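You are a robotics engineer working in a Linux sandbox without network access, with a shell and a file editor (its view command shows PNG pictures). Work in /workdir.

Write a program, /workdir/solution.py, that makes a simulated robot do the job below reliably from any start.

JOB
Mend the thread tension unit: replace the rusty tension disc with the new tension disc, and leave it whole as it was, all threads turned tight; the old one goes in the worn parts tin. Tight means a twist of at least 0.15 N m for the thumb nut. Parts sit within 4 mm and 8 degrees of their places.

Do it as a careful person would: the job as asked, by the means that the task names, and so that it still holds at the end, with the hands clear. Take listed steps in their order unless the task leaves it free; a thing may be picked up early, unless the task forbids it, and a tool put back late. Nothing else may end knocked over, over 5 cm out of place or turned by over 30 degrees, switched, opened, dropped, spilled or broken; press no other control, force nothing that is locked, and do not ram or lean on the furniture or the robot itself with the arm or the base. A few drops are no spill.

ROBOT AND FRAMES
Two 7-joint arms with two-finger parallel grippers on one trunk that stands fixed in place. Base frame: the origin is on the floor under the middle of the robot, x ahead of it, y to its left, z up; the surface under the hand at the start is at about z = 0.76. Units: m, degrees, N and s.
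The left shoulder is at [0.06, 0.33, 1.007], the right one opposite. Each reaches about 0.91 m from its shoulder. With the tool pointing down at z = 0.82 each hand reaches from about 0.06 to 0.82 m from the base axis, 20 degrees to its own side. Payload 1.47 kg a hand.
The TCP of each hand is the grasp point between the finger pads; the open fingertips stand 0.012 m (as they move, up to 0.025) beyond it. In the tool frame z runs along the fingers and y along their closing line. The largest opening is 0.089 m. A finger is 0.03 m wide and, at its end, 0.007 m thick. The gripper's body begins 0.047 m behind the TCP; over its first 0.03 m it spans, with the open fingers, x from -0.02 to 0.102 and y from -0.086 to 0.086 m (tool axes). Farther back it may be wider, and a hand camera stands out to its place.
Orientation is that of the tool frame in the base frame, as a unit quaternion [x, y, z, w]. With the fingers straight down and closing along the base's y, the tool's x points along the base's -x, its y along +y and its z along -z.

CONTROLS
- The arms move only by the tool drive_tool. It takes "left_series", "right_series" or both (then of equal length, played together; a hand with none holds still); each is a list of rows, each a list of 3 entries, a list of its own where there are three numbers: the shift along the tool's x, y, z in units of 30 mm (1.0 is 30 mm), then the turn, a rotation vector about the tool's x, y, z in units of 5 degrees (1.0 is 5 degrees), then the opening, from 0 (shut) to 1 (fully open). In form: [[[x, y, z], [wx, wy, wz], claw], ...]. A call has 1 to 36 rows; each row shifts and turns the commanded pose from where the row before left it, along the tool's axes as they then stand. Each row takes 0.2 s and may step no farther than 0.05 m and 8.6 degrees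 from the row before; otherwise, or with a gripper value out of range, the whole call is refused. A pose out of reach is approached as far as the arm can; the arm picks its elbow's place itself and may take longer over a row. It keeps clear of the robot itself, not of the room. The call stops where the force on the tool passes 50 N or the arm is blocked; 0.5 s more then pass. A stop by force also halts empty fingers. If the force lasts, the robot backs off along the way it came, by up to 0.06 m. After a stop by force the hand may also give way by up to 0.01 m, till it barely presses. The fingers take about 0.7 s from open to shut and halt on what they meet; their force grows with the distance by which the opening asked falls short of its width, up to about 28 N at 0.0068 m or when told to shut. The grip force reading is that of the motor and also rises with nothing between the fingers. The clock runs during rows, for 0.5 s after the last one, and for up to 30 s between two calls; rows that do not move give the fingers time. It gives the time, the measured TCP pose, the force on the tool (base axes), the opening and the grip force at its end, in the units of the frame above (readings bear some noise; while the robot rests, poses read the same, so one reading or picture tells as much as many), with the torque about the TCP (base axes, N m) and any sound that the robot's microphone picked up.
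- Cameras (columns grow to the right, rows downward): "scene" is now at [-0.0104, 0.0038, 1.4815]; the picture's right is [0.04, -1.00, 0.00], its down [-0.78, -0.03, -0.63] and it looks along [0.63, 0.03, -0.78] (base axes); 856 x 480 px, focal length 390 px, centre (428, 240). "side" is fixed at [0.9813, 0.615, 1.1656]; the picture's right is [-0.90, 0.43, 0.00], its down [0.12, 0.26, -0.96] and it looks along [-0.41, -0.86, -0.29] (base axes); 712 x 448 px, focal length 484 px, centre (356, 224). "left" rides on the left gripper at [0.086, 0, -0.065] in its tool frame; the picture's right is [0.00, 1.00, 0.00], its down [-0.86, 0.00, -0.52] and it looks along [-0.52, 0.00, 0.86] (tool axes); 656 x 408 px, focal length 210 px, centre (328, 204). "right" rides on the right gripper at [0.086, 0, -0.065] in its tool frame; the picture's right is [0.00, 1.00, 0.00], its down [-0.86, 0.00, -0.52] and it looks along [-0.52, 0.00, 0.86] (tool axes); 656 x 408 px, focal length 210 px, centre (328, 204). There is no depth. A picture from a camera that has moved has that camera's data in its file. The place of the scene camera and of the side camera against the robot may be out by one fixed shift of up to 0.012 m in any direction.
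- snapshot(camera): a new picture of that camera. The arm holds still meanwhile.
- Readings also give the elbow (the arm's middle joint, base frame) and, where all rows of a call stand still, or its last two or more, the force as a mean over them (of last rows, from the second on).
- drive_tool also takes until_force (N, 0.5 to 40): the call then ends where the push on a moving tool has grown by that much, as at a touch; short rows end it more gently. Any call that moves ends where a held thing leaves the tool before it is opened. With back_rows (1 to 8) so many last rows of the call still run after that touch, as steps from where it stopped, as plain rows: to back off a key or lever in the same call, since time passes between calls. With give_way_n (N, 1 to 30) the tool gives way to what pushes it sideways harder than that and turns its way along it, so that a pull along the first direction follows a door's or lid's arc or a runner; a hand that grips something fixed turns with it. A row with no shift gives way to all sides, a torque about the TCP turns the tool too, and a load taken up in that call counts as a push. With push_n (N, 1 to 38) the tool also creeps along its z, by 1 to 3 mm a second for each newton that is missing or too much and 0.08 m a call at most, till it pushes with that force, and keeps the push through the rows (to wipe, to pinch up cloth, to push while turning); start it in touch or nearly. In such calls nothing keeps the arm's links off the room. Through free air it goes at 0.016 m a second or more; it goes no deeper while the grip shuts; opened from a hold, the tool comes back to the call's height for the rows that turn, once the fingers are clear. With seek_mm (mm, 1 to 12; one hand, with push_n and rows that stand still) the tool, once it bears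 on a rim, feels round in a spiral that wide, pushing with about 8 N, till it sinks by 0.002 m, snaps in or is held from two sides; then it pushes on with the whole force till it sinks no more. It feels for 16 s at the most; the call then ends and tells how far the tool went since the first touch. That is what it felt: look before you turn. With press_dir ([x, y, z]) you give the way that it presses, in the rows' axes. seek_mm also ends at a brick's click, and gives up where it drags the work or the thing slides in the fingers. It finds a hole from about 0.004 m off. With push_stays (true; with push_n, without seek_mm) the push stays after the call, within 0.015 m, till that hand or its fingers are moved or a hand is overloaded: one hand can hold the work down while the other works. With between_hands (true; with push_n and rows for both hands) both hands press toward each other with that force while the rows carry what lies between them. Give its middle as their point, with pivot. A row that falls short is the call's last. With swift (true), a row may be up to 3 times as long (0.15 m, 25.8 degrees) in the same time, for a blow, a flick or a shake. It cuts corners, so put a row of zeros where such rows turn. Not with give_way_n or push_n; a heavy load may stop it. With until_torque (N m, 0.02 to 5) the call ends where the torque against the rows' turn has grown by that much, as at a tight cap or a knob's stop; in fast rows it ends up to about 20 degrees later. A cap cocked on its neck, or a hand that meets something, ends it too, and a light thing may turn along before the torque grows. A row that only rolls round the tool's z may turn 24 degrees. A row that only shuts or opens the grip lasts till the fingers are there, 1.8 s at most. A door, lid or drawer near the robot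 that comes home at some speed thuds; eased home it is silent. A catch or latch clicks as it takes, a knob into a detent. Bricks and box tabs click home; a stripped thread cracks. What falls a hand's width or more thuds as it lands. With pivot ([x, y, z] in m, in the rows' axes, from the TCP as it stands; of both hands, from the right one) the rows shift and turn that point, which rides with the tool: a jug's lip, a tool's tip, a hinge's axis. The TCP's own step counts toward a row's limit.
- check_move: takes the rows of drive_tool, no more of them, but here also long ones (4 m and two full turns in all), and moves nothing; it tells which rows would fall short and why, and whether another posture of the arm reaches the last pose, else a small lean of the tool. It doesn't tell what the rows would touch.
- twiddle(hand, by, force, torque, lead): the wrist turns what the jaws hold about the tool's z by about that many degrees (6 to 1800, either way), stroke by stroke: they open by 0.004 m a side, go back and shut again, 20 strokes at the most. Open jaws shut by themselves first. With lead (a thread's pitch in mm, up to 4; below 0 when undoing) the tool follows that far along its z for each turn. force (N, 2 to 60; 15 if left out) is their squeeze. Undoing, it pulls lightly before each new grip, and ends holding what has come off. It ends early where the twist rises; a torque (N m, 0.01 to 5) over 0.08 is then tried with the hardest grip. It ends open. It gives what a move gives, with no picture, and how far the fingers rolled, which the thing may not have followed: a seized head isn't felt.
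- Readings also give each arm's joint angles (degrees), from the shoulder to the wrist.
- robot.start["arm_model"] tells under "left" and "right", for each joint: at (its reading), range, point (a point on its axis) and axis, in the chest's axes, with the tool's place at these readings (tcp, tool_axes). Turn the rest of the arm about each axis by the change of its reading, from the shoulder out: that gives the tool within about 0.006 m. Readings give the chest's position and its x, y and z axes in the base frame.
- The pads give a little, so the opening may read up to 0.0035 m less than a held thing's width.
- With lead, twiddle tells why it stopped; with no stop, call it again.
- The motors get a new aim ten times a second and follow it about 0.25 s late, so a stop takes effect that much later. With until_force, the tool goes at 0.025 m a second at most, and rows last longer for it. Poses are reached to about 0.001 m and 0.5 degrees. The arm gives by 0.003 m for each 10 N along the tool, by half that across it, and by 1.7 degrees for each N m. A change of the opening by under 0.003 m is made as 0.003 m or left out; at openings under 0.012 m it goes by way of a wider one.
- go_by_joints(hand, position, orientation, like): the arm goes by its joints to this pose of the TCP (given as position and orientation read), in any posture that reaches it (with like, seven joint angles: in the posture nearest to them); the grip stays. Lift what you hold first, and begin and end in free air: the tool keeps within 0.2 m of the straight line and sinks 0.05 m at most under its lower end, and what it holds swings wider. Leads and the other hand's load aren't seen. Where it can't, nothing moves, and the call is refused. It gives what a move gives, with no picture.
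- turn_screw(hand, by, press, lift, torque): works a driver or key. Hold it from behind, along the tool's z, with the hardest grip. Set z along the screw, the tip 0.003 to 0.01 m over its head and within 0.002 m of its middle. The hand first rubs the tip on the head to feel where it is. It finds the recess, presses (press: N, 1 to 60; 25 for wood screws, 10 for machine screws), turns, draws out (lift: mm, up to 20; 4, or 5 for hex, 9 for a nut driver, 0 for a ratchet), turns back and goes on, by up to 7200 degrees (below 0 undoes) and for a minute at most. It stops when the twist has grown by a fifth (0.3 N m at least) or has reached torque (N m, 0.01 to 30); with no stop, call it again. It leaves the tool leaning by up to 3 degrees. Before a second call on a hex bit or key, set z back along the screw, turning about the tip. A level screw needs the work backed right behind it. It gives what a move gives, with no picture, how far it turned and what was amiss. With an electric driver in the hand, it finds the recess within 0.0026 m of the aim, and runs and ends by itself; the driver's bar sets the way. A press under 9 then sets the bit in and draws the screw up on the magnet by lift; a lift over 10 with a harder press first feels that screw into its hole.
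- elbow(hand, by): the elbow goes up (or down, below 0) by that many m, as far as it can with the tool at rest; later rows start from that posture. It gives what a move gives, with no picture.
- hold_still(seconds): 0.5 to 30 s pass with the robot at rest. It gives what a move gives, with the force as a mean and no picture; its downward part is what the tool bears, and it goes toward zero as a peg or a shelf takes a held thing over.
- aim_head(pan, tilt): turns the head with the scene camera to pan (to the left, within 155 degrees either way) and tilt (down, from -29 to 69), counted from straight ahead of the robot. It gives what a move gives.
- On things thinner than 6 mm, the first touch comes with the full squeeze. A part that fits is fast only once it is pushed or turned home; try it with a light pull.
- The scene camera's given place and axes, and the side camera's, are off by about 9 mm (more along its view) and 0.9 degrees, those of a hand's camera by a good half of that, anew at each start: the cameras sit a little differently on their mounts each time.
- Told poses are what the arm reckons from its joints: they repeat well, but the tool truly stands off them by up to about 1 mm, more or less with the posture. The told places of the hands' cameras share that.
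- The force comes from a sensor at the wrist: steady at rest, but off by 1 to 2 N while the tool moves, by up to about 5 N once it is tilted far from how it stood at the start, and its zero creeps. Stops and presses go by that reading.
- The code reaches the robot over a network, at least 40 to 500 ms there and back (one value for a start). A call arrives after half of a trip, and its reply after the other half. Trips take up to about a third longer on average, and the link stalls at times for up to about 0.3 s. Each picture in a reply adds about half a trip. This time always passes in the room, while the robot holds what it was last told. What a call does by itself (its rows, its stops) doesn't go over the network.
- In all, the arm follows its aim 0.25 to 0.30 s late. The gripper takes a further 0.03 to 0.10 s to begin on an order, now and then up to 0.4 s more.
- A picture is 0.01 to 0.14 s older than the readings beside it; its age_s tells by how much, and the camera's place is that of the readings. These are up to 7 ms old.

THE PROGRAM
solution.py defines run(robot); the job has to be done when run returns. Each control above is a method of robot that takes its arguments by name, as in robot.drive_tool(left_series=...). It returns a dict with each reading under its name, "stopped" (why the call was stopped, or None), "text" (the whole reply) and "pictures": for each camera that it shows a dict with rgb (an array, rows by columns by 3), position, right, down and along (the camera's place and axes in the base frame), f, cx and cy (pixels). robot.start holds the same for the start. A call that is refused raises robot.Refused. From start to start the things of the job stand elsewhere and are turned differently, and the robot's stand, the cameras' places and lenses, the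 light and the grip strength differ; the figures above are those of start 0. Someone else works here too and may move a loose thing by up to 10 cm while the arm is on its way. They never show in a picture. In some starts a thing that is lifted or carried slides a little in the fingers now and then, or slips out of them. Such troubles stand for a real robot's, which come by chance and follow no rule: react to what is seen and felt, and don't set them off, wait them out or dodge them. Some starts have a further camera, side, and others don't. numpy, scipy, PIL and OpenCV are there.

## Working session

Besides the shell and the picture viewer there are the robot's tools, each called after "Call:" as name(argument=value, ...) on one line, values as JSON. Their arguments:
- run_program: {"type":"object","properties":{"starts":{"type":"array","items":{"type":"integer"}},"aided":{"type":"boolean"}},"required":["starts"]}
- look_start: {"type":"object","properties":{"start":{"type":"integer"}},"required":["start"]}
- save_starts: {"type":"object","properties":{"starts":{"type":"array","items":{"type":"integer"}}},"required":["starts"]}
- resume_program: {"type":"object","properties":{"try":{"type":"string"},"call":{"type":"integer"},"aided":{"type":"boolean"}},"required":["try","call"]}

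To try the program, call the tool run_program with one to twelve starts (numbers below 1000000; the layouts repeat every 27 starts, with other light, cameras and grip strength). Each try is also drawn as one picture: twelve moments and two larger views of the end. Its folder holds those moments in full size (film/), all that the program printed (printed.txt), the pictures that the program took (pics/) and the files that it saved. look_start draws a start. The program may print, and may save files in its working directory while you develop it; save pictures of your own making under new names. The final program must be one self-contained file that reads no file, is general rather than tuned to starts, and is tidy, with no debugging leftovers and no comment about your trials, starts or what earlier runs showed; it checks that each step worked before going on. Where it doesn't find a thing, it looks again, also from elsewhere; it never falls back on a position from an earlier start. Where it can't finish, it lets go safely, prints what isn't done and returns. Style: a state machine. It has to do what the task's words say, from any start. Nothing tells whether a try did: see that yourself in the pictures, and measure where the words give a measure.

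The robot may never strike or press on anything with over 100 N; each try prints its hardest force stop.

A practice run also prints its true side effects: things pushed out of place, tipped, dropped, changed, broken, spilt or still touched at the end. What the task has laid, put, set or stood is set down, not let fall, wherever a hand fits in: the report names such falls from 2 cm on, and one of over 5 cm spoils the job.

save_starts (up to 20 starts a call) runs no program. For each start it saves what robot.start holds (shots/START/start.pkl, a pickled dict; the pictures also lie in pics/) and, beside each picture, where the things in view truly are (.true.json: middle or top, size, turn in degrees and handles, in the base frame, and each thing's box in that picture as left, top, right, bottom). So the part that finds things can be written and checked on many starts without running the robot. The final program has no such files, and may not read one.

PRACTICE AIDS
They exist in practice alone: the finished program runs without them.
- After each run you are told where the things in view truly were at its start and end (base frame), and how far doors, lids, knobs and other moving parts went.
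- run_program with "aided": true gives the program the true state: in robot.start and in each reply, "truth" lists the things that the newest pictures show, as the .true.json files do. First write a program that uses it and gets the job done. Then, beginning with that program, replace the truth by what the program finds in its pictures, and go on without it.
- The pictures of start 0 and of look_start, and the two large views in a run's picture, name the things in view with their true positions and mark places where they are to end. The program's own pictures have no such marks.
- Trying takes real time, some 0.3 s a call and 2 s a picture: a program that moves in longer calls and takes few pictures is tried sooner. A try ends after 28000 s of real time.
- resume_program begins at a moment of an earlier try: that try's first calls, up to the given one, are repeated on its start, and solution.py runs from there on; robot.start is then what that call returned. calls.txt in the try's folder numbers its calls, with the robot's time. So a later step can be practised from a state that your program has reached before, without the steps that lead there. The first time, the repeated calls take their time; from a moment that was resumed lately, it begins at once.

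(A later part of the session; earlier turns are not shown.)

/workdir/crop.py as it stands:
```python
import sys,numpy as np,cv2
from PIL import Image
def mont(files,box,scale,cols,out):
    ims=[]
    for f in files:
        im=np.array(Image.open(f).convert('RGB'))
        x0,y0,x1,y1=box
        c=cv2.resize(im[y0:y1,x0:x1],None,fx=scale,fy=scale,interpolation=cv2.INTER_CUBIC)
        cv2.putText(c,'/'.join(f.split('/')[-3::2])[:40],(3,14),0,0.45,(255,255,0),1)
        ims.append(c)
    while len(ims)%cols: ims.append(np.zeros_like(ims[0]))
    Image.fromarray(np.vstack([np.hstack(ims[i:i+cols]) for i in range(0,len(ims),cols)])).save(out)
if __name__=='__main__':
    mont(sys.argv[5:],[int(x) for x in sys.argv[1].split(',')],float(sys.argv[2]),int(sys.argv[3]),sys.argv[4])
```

```bash
cd /workdir; ls -ld --time-style=full-iso runs/*/{solution.py,printed.txt} | tail -6; cat runs/005_start0/printed.txt | cut -c1-600
```

```text
-rw-r--r-- 1 agent agent 6501 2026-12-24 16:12:02.652086264 +0000 runs/005_start0/printed.txt
-rw-r--r-- 1 agent agent 3062 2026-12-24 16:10:27.948332624 +0000 runs/005_start0/solution.py
-rw-r--r-- 1 agent agent 6536 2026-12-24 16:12:09.988086573 +0000 runs/005_start1/printed.txt
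-rw-r--r-- 1 agent agent 3062 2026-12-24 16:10:30.600992402 +0000 runs/005_start1/solution.py
-rw-r--r-- 1 agent agent 6491 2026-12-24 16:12:08.636086516 +0000 runs/005_start7/printed.txt
-rw-r--r-- 1 agent agent 3062 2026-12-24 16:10:30.747888957 +0000 runs/005_start7/solution.py
 t 4.0 [0.5885, -0.1078, 0.9299] [-0.11  0.46 -0.23] F [0.3, -0.2, 0.2] T [0.02, 0.03, 0.01] w 0.0887 0.1 stop None
{'stopped': None, 'text': 'right hand would fall short: row 2 (row 2: joint 7 at its end (1 is at the shoulder); short by 0.292 m and 2.0 degrees; no clear posture reaches the last pose from here)', 'right hand would fall short': 'row 2 (row 2: joint 7 at its end (1 is at the shoulder); short by 0.292 m and 2.0 degrees; no clear posture reaches the last pose from here)', 'truth': [{'name': 'tension block', 'centre': [0.588, -0.108, 0.796], 'size': [0.096, 0.072, 0.072], 'yaw': -106.0, 'tilt': 0, 'foot_top_z': [0.76, 0.832]}, {'name': 'new tension disc', 'centre': [0.687, -0.087, 0.764], 'size'
 t 5.8 [0.5878, -0.1078, 0.8701] [ 0.23 -0.34  0.34] F [0.0, 0.0, -0.1] T [0.02, -0.01, 0.0] w 0.0375 0.1 stop None
 t 6.9 [0.5875, -0.1075, 0.8408] [ 0.11 -0.23 -0.11] F [0.0, -0.1, 0.1] T [0.02, 0.0, 0.0] w 0.0375 0.0 stop None
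corr t 7.8 [0.5886, -0.1089, 0.8414] [ 0.11 -0.23 -0.23] F [-0.1, 0.1, -0.1] T [-0.01, -0.03, 0.01] w 0.0375 0.1 stop None
corr t 8.7 [0.5877, -0.1077, 0.8403] [-0.46  0.34  0.34] F [0.0, 0.0, -0.2] T [0.0, 0.0, 0.0] w 0.0375 0.0 stop None
corr t 9.6 [0.5886, -0.108, 0.8415] [ 0.   -0.11 -0.23] F [-0.1, 0.1, -0.1] T [-0.01, -0.01, 0.0] w 0.0375 0.0 stop None
real 15.228849649429321
wound t 12.9 [0.5883, -0.1081, 0.8411] [ 0.    0.12 67.16] F [-0.1, -0.2, -0.2] T [0.02, -0.01, 0.01] w 0.0375 0.0 stop None
[164.2, -37.0, -133.5, 99.9, -31.4, 57.0, 155.5]
grip t 14.0 [0.5876, -0.1076, 0.8421] [ 0.12  0.   67.41] F [-1.1, -0.2, 0.0] T [-0.01, 0.02, 0.0] w 0.0253 27.3 stop None
turned t 17.6 [0.5882, -0.1086, 0.8427] [ 0.12  0.12 37.56] F [-2.8, -1.2, 1.8] T [-0.06, 0.01, 0.02] w 0.0253 28.2 stop None
[146.7, -70.0, -94.8, 96.0, -70.3, 83.5, -157.0] ['chest position: [-0.0001, 0.0001, 1.007]', 'chest axes: [[1.0, 0.0, 0.0001], [0.0, 1.0, 0.0], [-0.0001, 0.0, 1.0]]', 'head pan, tilt: [2.3, 51.0]']
real 36.21757435798645
back t 21.7 [0.5879, -0.1079, 0.8425] [ 0.24  0.   67.41] F [0.0, 0.0, -0.1] T [0.02, -0.01, 0.01] w 0.0367 0.0 stop None
real 42.70817303657532
{'name': 'thumb nut', 'centre': [0.588, -0.108, 0.831], 'size': [0.026, 0.026, 0.015], 'yaw': -135.0, 'tilt': 0, 'foot_top_z': [0.824, 0.839]} {'name': 'tension block', 'centre': [0.588, -0.108, 0.796], 'size': [0.096, 0.072, 0.072], 'yaw': -106.0, 'tilt': 0, 'foot_top_z': [0.76, 0.832]}
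real 44.48549795150757
grip t 23.0 [0.5877, -0.1078, 0.8428] [ 0.24  0.   67.67] F [-2.2, 0.4, 0.3] T [0.04, 0.04, -0.01] w 0.0253 27.8 stop None
turned t 26.5 [0.588, -0.1083, 0.8437] [ 0.12  0.   37.45] F [-3.0, -1.1, 1.6] T [-0.02, 0.02, 0.0] w 0.0253 27.8 stop None
[146.5, -70.4, -94.4, 96.1, -70.7, 83.8, -156.7] ['chest position: [-0.0001, 0.0001, 1.007]', 'chest axes: [[1.0, 0.0, 0.0001], [0.0, 1.0, 0.0], [-0.0001, 0.0, 1.0]]', 'head pan, tilt: [2.3, 51.0]']
real 60.620776891708374
back t 30.6 [0.5877, -0.1078, 0.843] [-0.12  0.   67.41] F [-0.1, 0.2, -0.3] T [-0.02, 0.0, 0.01] w 0.0367 0.1 stop None
real 66.79283785820007
{'name': 'thumb nut', 'centre': [0.588, -0.108, 0.832], 'size': [0.026, 0.026, 0.015], 'yaw': -165.0, 'tilt': 0, 'foot_top_z': [0.825, 0.84]} {'name': 'tension block', 'centre': [0.588, -0.108, 0.796], 'size': [0.096, 0.072, 0.072], 'yaw': -106.0, 'tilt': 0, 'foot_top_z': [0.76, 0.832]}
real 68.36760830879211
grip t 32.1 [0.5875, -0.1075, 0.8435] [ 0.    0.   67.41] F [-2.4, 0.7, 0.4] T [0.02, 0.05, 0.01] w 0.0253 27.9 stop None
turned t 35.6 [0.5879, -0.1085, 0.8443] [ 0.35  0.   37.7 ] F [-2.4, -2.1, 2.4] T [-0.02, 0.06, 0.01] w 0.0253 28.0 stop None
[146.4, -70.2, -94.4, 96.2, -70.5, 83.6, -157.0] ['chest position: [-0.0001, 0.0001, 1.007]', 'chest axes: [[1.0, 0.0, 0.0001], [0.0, 1.0, 0.0], [-0.0001, 0.0, 1.0]]', 'head pan, tilt: [2.3, 51.0]']
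real 86.1518919467926
back t 39.8 [0.5884, -0.1078, 0.8445] [ 0.12  0.   67.16] F [-0.2, 0.1, 0.3] T [0.0, -0.03, 0.01] w 0.0367 0.1 stop None
real 92.30592346191406
{'name': 'thumb nut', 'centre': [0.588, -0.108, 0.833], 'size': [0.026, 0.026, 0.015], 'yaw': 166.0, 'tilt': 0, 'foot_top_z': [0.826, 0.841]} {'name': 'tension block', 'centre': [0.588, -0.108, 0.796], 'size': [0.096, 0.072, 0.072], 'yaw': -106.0, 'tilt': 0, 'foot_top_z': [0.76, 0.832]}
real 93.54680228233337
```

```bash
cd /workdir; cat > lib0.py <<'E'
import numpy as np, pickle
from scipy.spatial.transform import Rotation as Rot
LOG=open('log.txt','w')
def log(*a):
    print(*a,file=LOG); LOG.flush()
def down(yaw=0., pitch=0.):
    return Rot.from_euler('z',yaw,degrees=True)*Rot.from_quat([0,1,0,0])*Rot.from_euler('y',pitch,degrees=True)
def tip(w): return 0.012+np.sqrt(0.055**2-((w-0.018)/2)**2)-0.042
STD=('time_s','left','right_','chest','head')
class Arm:
    def __init__(s,robot,side):
        s.r=robot; s.side=side; s.last=robot.start; s.claw=1.0 if robot.start[side+'_gripper_force']<5 else 0.0
        s.sync()
    def sync(s):
        s.p,s.R=s.pose(); s.n=1
    def pose(s):
        return np.array(s.last[s.side+'_position']),Rot.from_quat(s.last[s.side+'_orientation'])
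    def yaw(s):
        x=s.R.apply([-1,0,0]); return np.degrees(np.arctan2(x[1],x[0]))
    def j7(s): return s.last[s.side+'_joint angles'][6]
    def rows(s,p,R,step=0.04,turn=8,claw=None):
        p0,R0=s.p,s.R; R=R0 if R is None else R
        if claw is not None: s.claw=claw
        rv=(R0.inv()*R).as_rotvec()
        n=int(max(1,np.ceil(np.linalg.norm(p-p0)/step),np.ceil(np.degrees(np.linalg.norm(rv))/turn)))
        out=[]
        for i in range(n):
            Ri=R0*Rot.from_rotvec(rv*i/n)
            out.append([(Ri.inv().apply((p-p0)/n)/0.03).tolist(),(np.degrees(rv)/n/5).tolist(),s.claw])
        return out
    def drive(s,rows,**kw):
        s.last=s.r.drive_tool(**{s.side+'_series':rows},**kw)
        for sh,w,c in rows:
            s.p=s.p+s.R.apply(np.array(sh)*0.03); s.R=s.R*Rot.from_rotvec(np.array(w)*5.,degrees=True); s.claw=c
        p,R=s.pose()
        s.err=p-s.p
        if s.last['stopped'] or 'push_n' in kw: s.sync()
        elif np.linalg.norm(s.last[s.side+'_ft_force'])<1.0:
            s.n+=1; k=max(1/s.n,0.15)
            s.p=s.p+k*(p-s.p); s.R=s.R*Rot.from_rotvec(k*(s.R.inv()*R).as_rotvec())
        return s.last
    def go(s,p,R=None,step=0.04,claw=None,**kw):
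        rows=s.rows(np.array(p,float),R,step,claw=claw)
        for i in range(0,len(rows),36):
            s.drive(rows[i:i+36],**kw)
            if s.last['stopped']: break
        return s.last
    def z(s,z,step=0.015,**kw): return s.go([s.p[0],s.p[1],z],None,step,**kw)
    def grip(s,claw,n=1):
        return s.drive([[[0,0,0],[0,0,0],claw]]*n)
    def roll(s,deg,claw=None):
        n=int(np.ceil(abs(deg)/24)); return [[[0,0,0],[0,0,deg/n/5],s.claw if claw is None else claw]]*n
    def twiddle(s,**kw):
        s.last=s.r.twiddle(hand=s.side,**kw); s.sync(); s.claw=0.0 if s.last[s.side+'_gripper_force']>3 else s.last[s.side+'_gripper_width']/0.0887
    def show(s,tag=''):
        l=s.last;k=s.side
        z=Rot.from_quat(l[k+'_orientation']).apply([0,0,1])
        log(tag,'t',l['time_s'],l[k+'_position'],'err',np.round(s.err*1e3,1),'lean',np.round(np.degrees(z[:2]),1),'yaw %.0f j7 %.0f'%(s.yaw(),s.j7()),'F',l[k+'_ft_force'],'T',l[k+'_wrist_torque'],'w',l[k+'_gripper_width'],l[k+'_gripper_force'],[x for x in l['text'].split('\n') if not x.startswith(STD)])
def truth(rep,name):
    for x in rep['truth']:
        if x['name']==name and 'centre' in x: return x
def snap(a,*names):
    r=a.r.snapshot(camera=a.side)
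    for n in names:
        t=truth(r,n); log('    ',n,None if t is None else (t['centre'],t['yaw'],t['tilt']))
    return r
NUT,SPR,CUP,OLD,NEW,BLK,TIN='thumb nut','tension spring','brass pressure disc','rusty tension disc','new tension disc','tension block','worn parts tin'
E
cat lib0.py > solution.py; cat >> solution.py <<'E'
def run(robot):
    b=np.array(truth(robot.start,BLK)['centre']);b[2]=0
    new=np.array(truth(robot.start,NEW)['centre']);new[2]=0
    tin=np.array(truth(robot.start,TIN)['centre']);tin[2]=0
    a=Arm(robot,'right')
    l=Arm(robot,'left'); l.go([0.40,0.35,1.05],down(0))
    a.go(b+[0,0,0.93],down(0),claw=0.42); a.show()
    for i in range(3):
        a.grip(0.42); a.show('still')
    for i in range(4):
        a.go(a.p+[0.0003,0,0]); a.show('tiny')
    a.go(b+[0,0,0.8495],down(0),step=0.015); a.show()
    snap(a,NUT)
    a.drive(a.roll(165-a.j7())); a.show('wound')
    for i in range(13):
        a.grip(0.0); a.show('grip')
        a.drive(a.roll(-330,0.0)); a.show('turned')
        if i>=6:
            z=a.p[2]
            a.z(z+0.004,step=0.002); a.show('pull')
            snap(a,NUT,BLK)
            if abs(a.last['right_ft_force'][2])<1.5: break
            a.z(z,step=0.002)
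        a.drive([[[0,0,0],[0,0,0],0.42]]+[[[0,0,-0.0306],[0,0,0],0.42]]+a.roll(160-a.j7(),0.42)); a.show('back')
    a.z(0.89); snap(a,NUT)
    a.go(b+[0,0,0.89],down(0)); snap(a,NUT)
    p1=b+[-0.03,-0.12,0]; p2=b+[-0.11,-0.05,0]
    a.go(p1+[0,0,0.89]); a.z(0.795); a.z(0.775,step=0.002,until_force=3); a.show('nut down')
    a.grip(0.45); snap(a,NUT); a.z(0.89)
    a.go(b+[0,0,0.89],down(0),claw=0.5); snap(a,CUP,SPR)
    a.z(0.83); a.z(0.81,step=0.002,until_force=3); a.show('touch')
    a.z(a.p[2]+0.0015); snap(a,CUP,SPR); a.grip(0); a.show('cup')
    a.z(0.875,step=0.006); a.show('lifted'); snap(a,CUP,SPR,OLD)
    a.go(p2+[0,0,0.875],step=0.015); a.z(0.795); a.z(0.775,step=0.002,until_force=3); a.show('cup down')
    a.grip(0.52); snap(a,CUP,SPR); a.z(0.89)
    a.go(b+[0,0,0.89],down(0),claw=0.6); snap(a,OLD)
    a.z(0.7925+tip(0.04)); snap(a,OLD); a.grip(0); a.show('old')
    a.z(0.875,step=0.006); a.show('lifted'); snap(a,OLD)
    a.go(tin+[0,0,0.875],down(20)); a.z(0.80); a.z(0.775,step=0.002,until_force=3); a.show('old down')
    a.grip(0.54); snap(a,OLD); a.z(0.89)
    a.go(b+[0,0,0.89],down(0),claw=0.6); snap(a,BLK)
    a.go(new+[0,0,0.89],down(0)); a.drive(a.roll(60)); snap(a,NEW)
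    a.z(0.795); a.z(0.775,step=0.002,until_force=3); a.show('table')
    a.z(a.p[2]+0.003); snap(a,NEW); a.grip(0); a.show('new')
    a.z(0.875); snap(a,NEW)
    a.go(b+[0,0,0.875],down(0)); snap(a,NEW)
E
```

```text
(no output)
```

Call:
run_program(starts=[0], aided=true)

```text
start 0: the program ran to its end; ended at 147 s after 86 calls; force stops 0; side effects: tu disc is still touched; picture: runs/006_start0/film.png
truly, at the start (base frame, m): tension block middle [0.588, -0.108, 0.796], turned -106.0 degrees; new tension disc middle [0.687, -0.087, 0.764], turned -167.0 degrees; brass pressure disc middle [0.588, -0.108, 0.803], turned -106.0 degrees; tension spring middle [0.588, -0.108, 0.812], turned -106.0 degrees; thumb nut middle [0.588, -0.108, 0.83], turned -106.0 degrees; rusty tension disc middle [0.588, -0.108, 0.795], turned -106.0 degrees; worn parts tin top [0.524, 0.05, 0.764], turned -59.0 degrees; worn parts tin middle [0.524, 0.05, 0.771], turned -59.0 degrees; felt offcut middle [0.638, 0.09, 0.765], turned -20.0 degrees; scrap tray middle [0.65, 0.09, 0.775], turned -90.0 degrees; felt offcut middle [0.665, 0.124, 0.765], turned -90.0 degrees; felt offcut middle [0.662, 0.056, 0.765], turned 50.0 degrees; reverse button middle [0.85, 0.017, 0.978], slid to -0.0 (shut 0.0, open 0.003); start stop button middle [0.85, 0.017, 0.942], slid to -0.0 (shut 0.0, open 0.003); stitch length dial middle [0.844, -0.249, 0.978], turned to -20.0 degrees (shut -60.0, open 60.0); bobbin cover middle [0.823, 0.01, 0.829], slid to 0.0 (shut 0.0, open 0.034)
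truly, at the end (base frame, m): tension block middle [0.525, 0.054, 0.818], turned -86.0 degrees; new tension disc middle [0.588, -0.108, 0.853], turned -107.0 degrees; brass pressure disc middle [0.478, -0.157, 0.772], turned -105.0 degrees; tension spring middle [0.478, -0.157, 0.781], turned -105.0 degrees; thumb nut middle [0.559, -0.227, 0.767], turned -11.0 degrees; rusty tension disc middle [0.478, -0.157, 0.764], turned -105.0 degrees; worn parts tin top [0.525, 0.053, 0.764], turned -59.0 degrees; worn parts tin middle [0.525, 0.053, 0.771], turned -59.0 degrees; felt offcut middle [0.662, 0.056, 0.765], turned 50.0 degrees; felt offcut middle [0.638, 0.09, 0.765], turned -20.0 degrees; scrap tray middle [0.65, 0.09, 0.775], turned -90.0 degrees; power switch middle [0.805, -0.239, 0.796], slid to 0.0 (shut 0.0, open 0.022); felt offcut middle [0.665, 0.124, 0.765], turned -90.0 degrees; bobbin cover middle [0.823, 0.01, 0.829], slid to 0.0 (shut 0.0, open 0.034); accessory drawer middle [0.842, -0.11, 0.788], slid to 0.0 (shut 0.0, open 0.065); presser foot lever middle [0.87, -0.038, 0.909], turned to -0.0 degrees (shut 0.0, open 55.0)
truly, parts that move: reverse button slides from 0 (shut) to 3 (open) mm: -0 at the start, -0 to -0 on the way, -0 at the end; start stop button slides from 0 (shut) to 3 (open) mm: -0 at the start, -0 to -0 on the way, -0 at the end; stitch length dial turns from -60 (shut) to 60 (open) degrees: -20 at the start, -20 to -20 on the way, -20 at the end; bobbin cover slides from 0 (shut) to 34 (open) mm: 0 at the start, 0 to 0 on the way, 0 at the end; stitch pattern dial turns from -60 (shut) to 60 (open) degrees: -60 at the start, -60 to -60 on the way, -60 at the end; power switch slides from 0 (shut) to 22 (open) mm: 0 at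 the start, 0 to 0 on the way, 0 at the end; speed slider slides from 0 (shut) to 40 (open) mm: 0 at the start, 0 to 0 on the way, 0 at the end; accessory drawer slides from 0 (shut) to 65 (open) mm: 0 at the start, 0 to 0 on the way, 0 at the end
```

```bash
cd /workdir; ls runs/006_start0; cat runs/006_start0/log.txt | cut -c1-330
```

```text
calls.txt
film
film.png
log.txt
pics
printed.txt
solution.py
 t 4.1 [0.5877, -0.107, 0.9301] err [-0.3  1.   0.1] lean [-0.3 -0.2] yaw -0 j7 -131 F [0.0, 0.0, -0.3] T [0.0, -0.01, 0.0] w 0.0375 0.1 ["right joints allow a turn about the tool's z of: [320.0, -50.0]"]
still t 5.0 [0.588, -0.1074, 0.93] err [ 0.1  0.1 -0. ] lean [-0.1 -0.1] yaw -0 j7 -131 F [0.0, -0.1, 0.0] T [0.01, -0.01, 0.02] w 0.0375 0.0 ["right joints allow a turn about the tool's z of: [320.0, -50.0]"]
still t 6.0 [0.588, -0.1074, 0.93] err [ 0.1  0.1 -0. ] lean [-0.1 -0.1] yaw -0 j7 -131 F [-0.1, -0.2, -0.1] T [0.02, -0.01, 0.02] w 0.0375 0.0 ["right joints allow a turn about the tool's z of: [320.0, -50.0]"]
still t 6.9 [0.588, -0.1074, 0.93] err [ 0.1  0.  -0. ] lean [-0.1 -0.1] yaw -0 j7 -131 F [-0.1, -0.1, -0.2] T [0.01, -0.01, 0.01] w 0.0375 0.1 ["right joints allow a turn about the tool's z of: [320.0, -50.0]"]
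tiny t 7.8 [0.588, -0.1074, 0.93] err [-0.2  0.  -0. ] lean [-0.1 -0.1] yaw -0 j7 -131 F [0.0, -0.2, 0.0] T [0.02, 0.0, 0.01] w 0.0375 0.0 ["right joints allow a turn about the tool's z of: [320.0, -50.0]"]
tiny t 8.7 [0.588, -0.1074, 0.93] err [-0.5  0.  -0. ] lean [-0.1 -0.1] yaw -0 j7 -131 F [0.0, -0.1, -0.1] T [0.02, 0.0, 0.01] w 0.0375 0.1 ["right joints allow a turn about the tool's z of: [320.0, -50.0]"]
tiny t 9.6 [0.5889, -0.1074, 0.9301] err [0.2 0.  0.1] lean [-0.1 -0.1] yaw -0 j7 -131 F [-0.1, 0.0, 0.0] T [-0.01, -0.02, 0.0] w 0.0375 0.0 ["right joints allow a turn about the tool's z of: [320.0, -50.0]"]
tiny t 10.5 [0.5889, -0.1074, 0.9301] err [-0.2  0.   0.1] lean [-0.1 -0.1] yaw -0 j7 -131 F [0.0, 0.0, -0.1] T [-0.01, 0.0, 0.0] w 0.0375 0.1 ["right joints allow a turn about the tool's z of: [320.0, -50.0]"]
 t 12.5 [0.5882, -0.1079, 0.8498] err [0.2 0.1 0.3] lean [0.2 0.2] yaw 0 j7 -128 F [-0.1, -0.4, -0.3] T [0.04, -0.01, 0.0] w 0.0375 0.0 ["right joints allow a turn about the tool's z of: [320.0, -50.0]"]
     thumb nut ([0.588, -0.108, 0.83], -106.0, 0)
wound t 16.1 [0.5884, -0.1087, 0.8492] err [ 0.4 -0.7 -0.3] lean [0. 0.] yaw 67 j7 156 F [0.1, -0.1, -0.2] T [0.0, 0.0, 0.01] w 0.0375 0.0 ["right joints allow a turn about the tool's z of: [20.0, -350.0]"]
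grip t 17.4 [0.5876, -0.1077, 0.8498] err [-0.5  0.4  0.3] lean [-0.1  0.1] yaw 67 j7 155 F [-2.7, 0.4, 0.3] T [0.03, 0.02, 0.02] w 0.0253 28.1 ["right joints allow a turn about the tool's z of: [20.0, -350.0]"]
turned t 20.9 [0.5877, -0.1087, 0.8502] err [-0.4 -0.6  0.7] lean [-0.   0.1] yaw 37 j7 -156 F [-2.6, -1.7, 1.7] T [-0.04, -0.01, -0.02] w 0.0253 27.4 ["right joints allow a turn about the tool's z of: [350.0, -20.0]"]
back t 25.0 [0.5883, -0.1081, 0.8509] err [ 0.2 -0.   0.5] lean [0.1 0.1] yaw 81 j7 144 F [0.0, 0.1, -0.1] T [-0.01, 0.01, 0.01] w 0.0372 0.0 ["right joints allow a turn about the tool's z of: [40.0, -330.0]"]
grip t 26.1 [0.5875, -0.108, 0.8509] err [-0.6  0.1  0.4] lean [0. 0.] yaw 81 j7 144 F [-2.5, -0.3, 0.7] T [0.09, 0.07, 0.01] w 0.0253 27.7 ["right joints allow a turn about the tool's z of: [40.0, -330.0]"]
turned t 29.6 [0.5877, -0.1087, 0.8517] err [-0.4 -0.6  1.2] lean [0.1 0.4] yaw 51 j7 -170 F [-1.5, -1.8, 2.5] T [0.0, 0.12, 0.02] w 0.0253 27.9 ["right joints allow a turn about the tool's z of: [360.0, 0.0]"]
back t 33.7 [0.5881, -0.1082, 0.8514] err [-0.  -0.1 -0. ] lean [0. 0.] yaw 81 j7 143 F [0.1, 0.0, 0.0] T [-0.01, 0.02, 0.01] w 0.0372 0.1 ["right joints allow a turn about the tool's z of: [40.0, -330.0]"]
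grip t 34.8 [0.5875, -0.108, 0.8514] err [-0.6  0.1 -0. ] lean [0. 0.] yaw 81 j7 143 F [-1.4, 0.5, 0.1] T [-0.02, 0.04, 0.0] w 0.0253 27.8 ["right joints allow a turn about the tool's z of: [40.0, -330.0]"]
turned t 38.3 [0.5877, -0.1087, 0.8522] err [-0.4 -0.6  0.8] lean [-0.1  0.2] yaw 51 j7 -170 F [-1.8, -1.2, 1.9] T [-0.02, 0.04, 0.0] w 0.0253 28.3 ["right joints allow a turn about the tool's z of: [360.0, 0.0]"]
back t 42.5 [0.588, -0.1083, 0.8521] err [-0.1 -0.2 -0.2] lean [0.  0.2] yaw 81 j7 143 F [-0.1, 0.4, 0.0] T [-0.05, -0.01, 0.0] w 0.0372 0.0 ["right joints allow a turn about the tool's z of: [40.0, -330.0]"]
grip t 43.6 [0.5874, -0.1084, 0.8519] err [-0.7 -0.3 -0.4] lean [0.  0.2] yaw 81 j7 143 F [-1.3, 0.2, 0.2] T [0.01, 0.03, -0.01] w 0.0253 27.9 ["right joints allow a turn about the tool's z of: [40.0, -330.0]"]
turned t 47.1 [0.5877, -0.109, 0.8527] err [-0.4 -0.9  0.4] lean [-0.1  0.2] yaw 51 j7 -170 F [-4.3, -2.9, 1.0] T [-0.01, 0.0, 0.0] w 0.0253 27.9 ["right joints allow a turn about the tool's z of: [360.0, 0.0]"]
back t 51.6 [0.5884, -0.1085, 0.8533] err [ 0.3 -0.4  0.1] lean [0. 0.] yaw 81 j7 144 F [-0.2, 0.0, 0.1] T [0.0, -0.01, 0.02] w 0.0372 0.1 ["right joints allow a turn about the tool's z of: [40.0, -330.0]"]
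grip t 52.7 [0.5877, -0.1079, 0.8537] err [-0.4  0.3  0.5] lean [0. 0.] yaw 81 j7 143 F [-2.5, -0.1, 0.8] T [-0.01, 0.03, 0.04] w 0.0253 28.0 ["right joints allow a turn about the tool's z of: [40.0, -330.0]"]
turned t 56.2 [0.5876, -0.1088, 0.8545] err [-0.5 -0.6  1.3] lean [0.  0.3] yaw 51 j7 -170 F [-1.3, -2.0, 2.9] T [-0.02, 0.18, 0.02] w 0.0253 27.6 ["right joints allow a turn about the tool's z of: [360.0, 0.0]"]
back t 60.4 [0.5885, -0.1081, 0.8539] err [ 0.4  0.1 -0.2] lean [-0.  -0.2] yaw 81 j7 143 F [0.1, -0.1, 0.1] T [0.01, 0.0, 0.01] w 0.0367 0.0 ["right joints allow a turn about the tool's z of: [40.0, -330.0]"]
grip t 61.7 [0.5874, -0.1076, 0.8539] err [-0.8  0.6 -0.2] lean [-0.1 -0.1] yaw 81 j7 143 F [-2.3, 0.1, 0.1] T [-0.03, 0.01, 0.0] w 0.0253 27.8 ["right joints allow a turn about the tool's z of: [40.0, -330.0]"]
turned t 65.2 [0.5877, -0.1086, 0.8547] err [-0.5 -0.4  0.6] lean [0.  0.3] yaw 51 j7 -170 F [-1.9, -2.2, 1.5] T [-0.06, -0.06, -0.01] w 0.0253 27.9 ["right joints allow a turn about the tool's z of: [360.0, 0.0]"]
back t 69.4 [0.5881, -0.1076, 0.8549] err [-0.1  0.6 -0.1] lean [-0.2  0. ] yaw 81 j7 143 F [-0.1, 0.4, 0.1] T [-0.05, -0.01, 0.01] w 0.0367 0.1 ["right joints allow a turn about the tool's z of: [40.0, -330.0]"]
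grip t 70.5 [0.5875, -0.1078, 0.8548] err [-0.7  0.3 -0.2] lean [-0.1 -0.1] yaw 81 j7 143 F [-2.5, 0.4, 0.2] T [0.0, 0.02, 0.01] w 0.0253 28.1 ["right joints allow a turn about the tool's z of: [40.0, -330.0]"]
turned t 74.0 [0.588, -0.1084, 0.8554] err [-0.2 -0.3  0.4] lean [-0.1  0.2] yaw 51 j7 -170 F [-0.5, -0.3, 0.0] T [0.0, -0.01, 0.0] w 0.0248 28.2 ["right joints allow a turn about the tool's z of: [360.0, 0.0]"]
pull t 75.3 [0.5879, -0.108, 0.8589] err [-0.3  0.1 -0.2] lean [-0.   0.1] yaw 51 j7 -170 F [-0.1, 0.1, -0.1] T [-0.01, -0.03, 0.02] w 0.0248 28.2 ["right joints allow a turn about the tool's z of: [360.0, 0.0]"]
     thumb nut ([0.588, -0.107, 0.84], 40.0, 0)
     tension block ([0.588, -0.108, 0.796], -106.0, 0)
     thumb nut ([0.588, -0.108, 0.871], 40.0, 0)
     thumb nut ([0.588, -0.108, 0.871], -11.0, 0)
nut down t 85.0 [0.5586, -0.228, 0.7865] err [ 0.7 -0.  11.5] lean [ 0.1 -0.1] yaw 0 j7 -124 F [0.1, 0.2, 0.3] T [-0.02, 0.01, 0.02] w 0.0248 27.7 ["right joints allow a turn about the tool's z of: [330.0, -50.0]", "stopped in row 7 (right hand): the force on the tool changed by as much as was asked; the commanded pose now lies 
     thumb nut ([0.559, -0.227, 0.767], -11.0, 0)
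     brass pressure disc ([0.588, -0.108, 0.803], -106.0, 0)
     tension spring ([0.588, -0.108, 0.812], -106.0, 0)
touch t 95.0 [0.5884, -0.1087, 0.81] err [ 0.6 -0.8  0. ] lean [0.  0.3] yaw 0 j7 -119 F [0.1, 0.0, 0.2] T [0.01, 0.02, 0.01] w 0.0447 0.0 ["right joints allow a turn about the tool's z of: [310.0, -50.0]"]
     brass pressure disc ([0.588, -0.108, 0.803], -106.0, 0)
     tension spring ([0.588, -0.108, 0.812], -106.0, 0)
cup t 97.8 [0.5882, -0.1083, 0.8119] err [ 0.2 -0.2  0.3] lean [0.  0.3] yaw 0 j7 -119 F [0.1, 0.3, 0.3] T [-0.02, 0.01, 0.0] w 0.0385 26.9 ["right joints allow a turn about the tool's z of: [310.0, -50.0]"]
lifted t 100.7 [0.5877, -0.1084, 0.8758] err [-0.3 -0.3  0.8] lean [0.  0.3] yaw 0 j7 -121 F [0.0, 0.1, -0.6] T [-0.01, -0.01, 0.01] w 0.0385 27.2 ["right joints allow a turn about the tool's z of: [320.0, -50.0]"]
     brass pressure disc ([0.588, -0.108, 0.867], -106.0, 1)
     tension spring ([0.588, -0.108, 0.876], -106.0, 1)
     rusty tension disc ([0.588, -0.107, 0.859], -105.0, 1)
cup down t 107.7 [0.4784, -0.1574, 0.785] err [ 0.3  0.5 10. ] lean [0.  0.2] yaw -0 j7 -110 F [0.1, -0.3, 0.4] T [-0.03, 0.05, 0.01] w 0.0385 27.7 ["right joints allow a turn about the tool's z of: [320.0, -60.0]", "stopped in row 8 (right hand): the force on the tool changed by as much as was asked; the commanded pose now lies
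     brass pressure disc ([0.478, -0.157, 0.772], -105.0, 0)
     tension spring ([0.478, -0.157, 0.781], -105.0, 0)
     rusty tension disc ([0.478, -0.157, 0.764], -105.0, 0)
     rusty tension disc ([0.478, -0.157, 0.764], -105.0, 0)
old t 117.8 [0.5882, -0.1082, 0.8161] err [ 0.3 -0.3 -0.3] lean [ 0.1 -0.5] yaw 0 j7 -119 F [-0.1, -1.4, 0.4] T [-0.24, 0.03, 0.05] w 0.0215 28.0 ["right joints allow a turn about the tool's z of: [310.0, -50.0]"]
lifted t 120.5 [0.5879, -0.1074, 0.8747] err [-0.   0.5 -0.3] lean [ 0.1 -0.3] yaw 0 j7 -121 F [0.1, 0.1, -10.4] T [0.0, 0.02, 0.01] w 0.0215 27.8 ["right joints allow a turn about the tool's z of: [320.0, -50.0]"]
     rusty tension disc ([0.478, -0.157, 0.764], -105.0, 0)
old down t 126.3 [0.5271, 0.0542, 0.8279] err [ 3.1  4.2 52.9] lean [0.9 0.4] yaw 20 j7 -125 F [-0.4, -0.3, -7.4] T [-0.06, 0.1, 0.01] w 0.022 28.3 ["right joints allow a turn about the tool's z of: [300.0, -50.0]", "stopped in row 3 (right hand): the force on the tool changed by as much as was asked; the commanded pose now lies
     rusty tension disc ([0.478, -0.157, 0.764], -105.0, 0)
     tension block ([0.525, 0.054, 0.818], -86.0, 0)
     new tension disc ([0.687, -0.087, 0.764], -167.0, 0)
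table t 139.5 [0.6873, -0.0872, 0.7827] err [ 0.3 -0.2  7.7] lean [ 0.1 -0.2] yaw -60 j7 -73 F [-0.2, 0.1, 0.8] T [-0.05, 0.0, 0.01] w 0.0535 0.3 ["right joints allow a turn about the tool's z of: [250.0, -100.0]", "stopped in row 9 (right hand): the force on the tool changed by as much as was asked; the commanded pose now lies 
     new tension disc ([0.687, -0.087, 0.764], -167.0, 0)
new t 142.0 [0.6871, -0.087, 0.7856] err [-0.1  0.2 -0.1] lean [ 0.2 -0.1] yaw -60 j7 -73 F [0.1, 0.1, 0.1] T [-0.01, 0.01, 0.01] w 0.0387 27.9 ["right joints allow a turn about the tool's z of: [250.0, -100.0]"]
     new tension disc ([0.688, -0.087, 0.853], -167.0, 0)
     new tension disc ([0.588, -0.108, 0.853], -107.0, 0)
```

```bash
cd /workdir; grep "nut down" runs/006_start0/log.txt | cut -c230-; ls runs/006_start0/pics/*right.png | wc -l;  python3 crop.py 238,130,418,350 1.75 5 pics/m1.png $(ls runs/006_start0/pics/*_right.png | tail -n +2)
```

```text
w 7 (right hand): the force on the tool changed by as much as was asked; the commanded pose now lies on the row's line, as far along as the tool got"]
19
```

View /workdir/pics/m1.png

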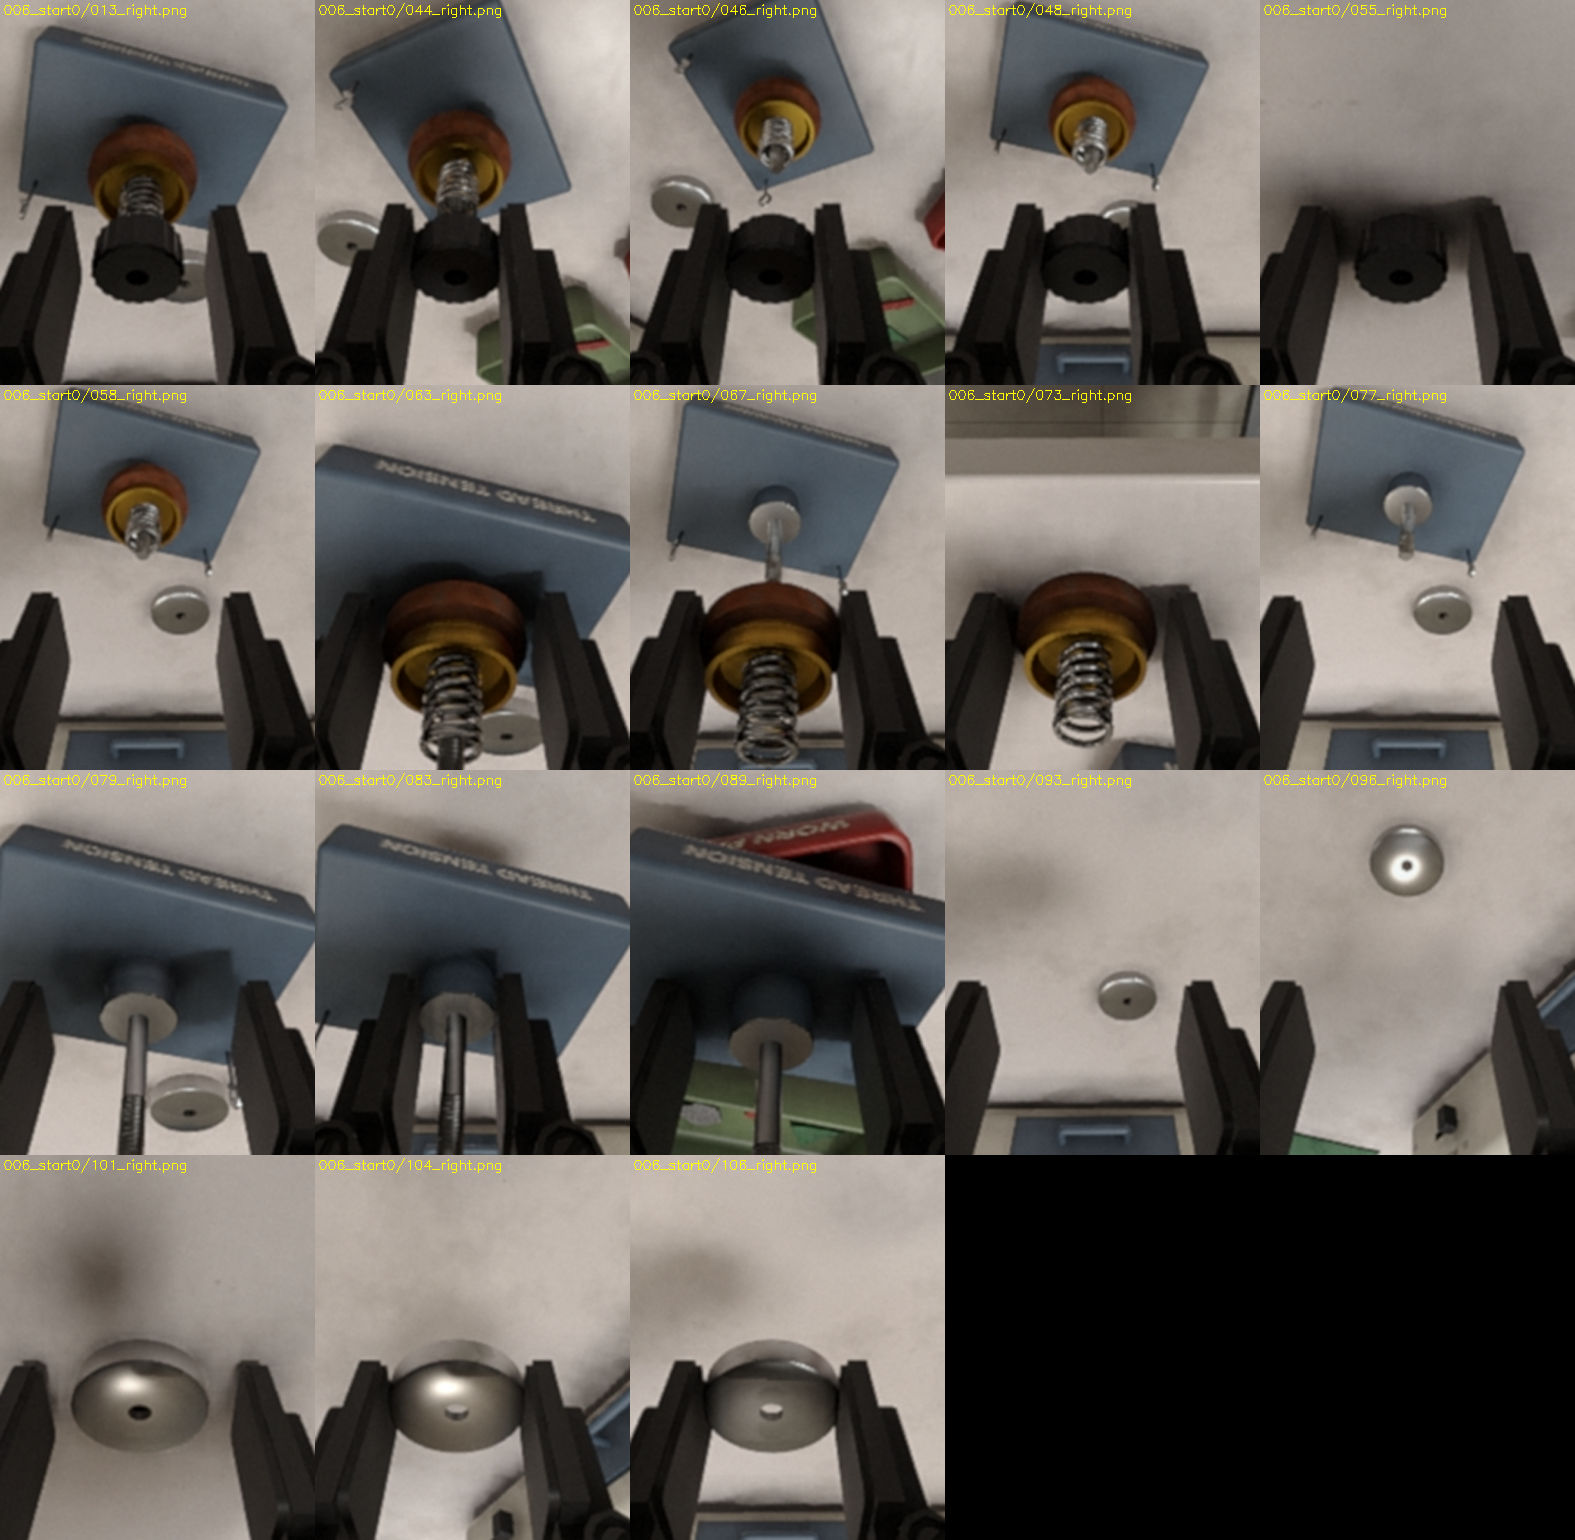

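```bash
cd /workdir; sed -n 36,50p runs/006_start0/calls.txt
sed -i "s/STD=('time_s','left','right_','chest','head')/STD=('time_s','left','right_','chest','head','right joints')/" lib0.py
cat lib0.py > solution.py; cat >> solution.py <<'E'
def run(robot):
    b=np.array([0.588,-0.108,0]); new=np.array([0.687,-0.087,0]); tin=np.array([0.524,0.05,0])
    p1=np.array([0.5586,-0.228,0]); p2=b+[-0.11,-0.05,0]
    a=Arm(robot,'right')
    a.go(b+[0,0,0.89],down(0),claw=0.5)
    a.z(0.8015+tip(0.032)); snap(a,CUP,SPR); a.grip(0); a.show('cup')
    a.z(0.872,step=0.008); a.show('lifted'); snap(a,CUP,SPR,OLD)
    a.go(p2+[0,0,0.872],step=0.02); a.z(0.795); a.z(0.775,step=0.003,until_force=3); a.show('cup down')
    a.grip(0.5); snap(a,CUP,SPR); a.z(0.89)
    a.go(b+[0,0,0.89],down(0),claw=0.6); snap(a,OLD)
    a.z(0.7925+tip(0.04)); snap(a,OLD); a.grip(0); a.show('old')
    a.z(0.872,step=0.008); a.show('lifted'); snap(a,OLD)
    a.go(tin+[0,0,0.872],down(20)); a.z(0.80); a.z(0.775,step=0.003,until_force=3); a.show('old down')
    a.grip(0.54); snap(a,OLD); a.z(0.89)
    a.go(new+[0,0,0.89],down(-60),claw=0.6)
    a.z(0.7855); a.grip(0); a.show('new')
    a.z(0.872); snap(a,NEW)
    a.go(b+[0,0,0.872],down(0)); snap(a,NEW)
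    for dx,dy in [(0,0),(0.001,0),(-0.001,0),(0,0.001),(0,-0.001),(0.002,0),(-0.002,0),(0,0.002),(0,-0.002)]:
        a.go(b+[dx,dy,0.860],down(0)); a.show('above %s %s'%(dx,dy))
        a.z(0.845,step=0.003,until_force=3); a.show('   try')
        a.z(0.866)
    a.go(b+[0.002,0.001,0.860],down(0)); a.z(0.845,step=0.003,until_force=2); a.show('   try')
    a.drive([[[0,0,0],[0,0,0],0]]*3,push_n=5,seek_mm=4); a.show('seek'); snap(a,NEW,BLK)
    a.z(0.80,step=0.004,until_force=5); a.show('seated'); snap(a,NEW,BLK)
    a.grip(0.6); a.z(0.89); snap(a,NEW)
E
```

```text
36 77.0 s snapshot
37 79.2 s drive_tool
38 79.4 s snapshot
39 81.0 s drive_tool
40 83.1 s drive_tool
41 85.0 s drive_tool
42 86.1 s drive_tool
43 86.3 s snapshot
44 88.5 s drive_tool
45 90.2 s drive_tool
46 90.3 s snapshot
47 92.1 s drive_tool
48 95.0 s drive_tool
49 95.9 s drive_tool
50 96.0 s snapshot
```

Call:
resume_program(try="runs/006_start0", call=44, aided=true)

```text
start 0: the program ran to its end; ended at 198 s after 68 calls; force stops 0; side effects: none; picture: runs/007_start0/film.png
truly, at the start (base frame, m): tension block middle [0.588, -0.108, 0.796], turned -106.0 degrees; new tension disc middle [0.687, -0.087, 0.764], turned -167.0 degrees; brass pressure disc middle [0.588, -0.108, 0.803], turned -106.0 degrees; tension spring middle [0.588, -0.108, 0.812], turned -106.0 degrees; thumb nut middle [0.588, -0.108, 0.83], turned -106.0 degrees; rusty tension disc middle [0.588, -0.108, 0.795], turned -106.0 degrees; worn parts tin top [0.524, 0.05, 0.764], turned -59.0 degrees; worn parts tin middle [0.524, 0.05, 0.771], turned -59.0 degrees; felt offcut middle [0.638, 0.09, 0.765], turned -20.0 degrees; scrap tray middle [0.65, 0.09, 0.775], turned -90.0 degrees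; felt offcut middle [0.665, 0.124, 0.765], turned -90.0 degrees; felt offcut middle [0.662, 0.056, 0.765], turned 50.0 degrees; reverse button middle [0.85, 0.017, 0.978], slid to -0.0 (shut 0.0, open 0.003); start stop button middle [0.85, 0.017, 0.942], slid to -0.0 (shut 0.0, open 0.003); stitch length dial middle [0.844, -0.249, 0.978], turned to -20.0 degrees (shut -60.0, open 60.0); bobbin cover middle [0.823, 0.01, 0.829], slid to 0.0 (shut 0.0, open 0.034)
truly, at the end (base frame, m): tension block middle [0.526, 0.054, 0.818], turned -86.0 degrees; new tension disc middle [0.588, -0.109, 0.764], turned -104.0 degrees; brass pressure disc middle [0.477, -0.157, 0.772], turned -105.0 degrees; tension spring middle [0.477, -0.157, 0.781], turned -105.0 degrees; thumb nut middle [0.559, -0.227, 0.767], turned -11.0 degrees; rusty tension disc middle [0.477, -0.157, 0.764], turned -105.0 degrees; worn parts tin top [0.525, 0.053, 0.764], turned -59.0 degrees; worn parts tin middle [0.525, 0.053, 0.771], turned -59.0 degrees; felt offcut middle [0.662, 0.056, 0.765], turned 50.0 degrees; felt offcut middle [0.638, 0.09, 0.765], turned -20.0 degrees; scrap tray middle [0.65, 0.09, 0.775], turned -90.0 degrees; power switch middle [0.805, -0.239, 0.796], slid to 0.0 (shut 0.0, open 0.022); bobbin cover middle [0.823, 0.01, 0.829], slid to 0.0 (shut 0.0, open 0.034); accessory drawer middle [0.842, -0.11, 0.788], slid to 0.0 (shut 0.0, open 0.065); felt offcut middle [0.665, 0.124, 0.765], turned -90.0 degrees; speed slider middle [0.845, -0.1, 0.983], slid to 0.0 (shut 0.0, open 0.04)
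truly, parts that move: reverse button slides from 0 (shut) to 3 (open) mm: -0 at the start, -0 to -0 on the way, -0 at the end; start stop button slides from 0 (shut) to 3 (open) mm: -0 at the start, -0 to -0 on the way, -0 at the end; stitch length dial turns from -60 (shut) to 60 (open) degrees: -20 at the start, -20 to -20 on the way, -20 at the end; bobbin cover slides from 0 (shut) to 34 (open) mm: 0 at the start, 0 to 0 on the way, 0 at the end; stitch pattern dial turns from -60 (shut) to 60 (open) degrees: -60 at the start, -60 to -60 on the way, -60 at the end; power switch slides from 0 (shut) to 22 (open) mm: 0 at the start, 0 to 0 on the way, 0 at the end; speed slider slides from 0 (shut) to 40 (open) mm: 0 at the start, 0 to 0 on the way, 0 at the end; accessory drawer slides from 0 (shut) to 65 (open) mm: 0 at the start, 0 to 0 on the way, 0 at the end
```

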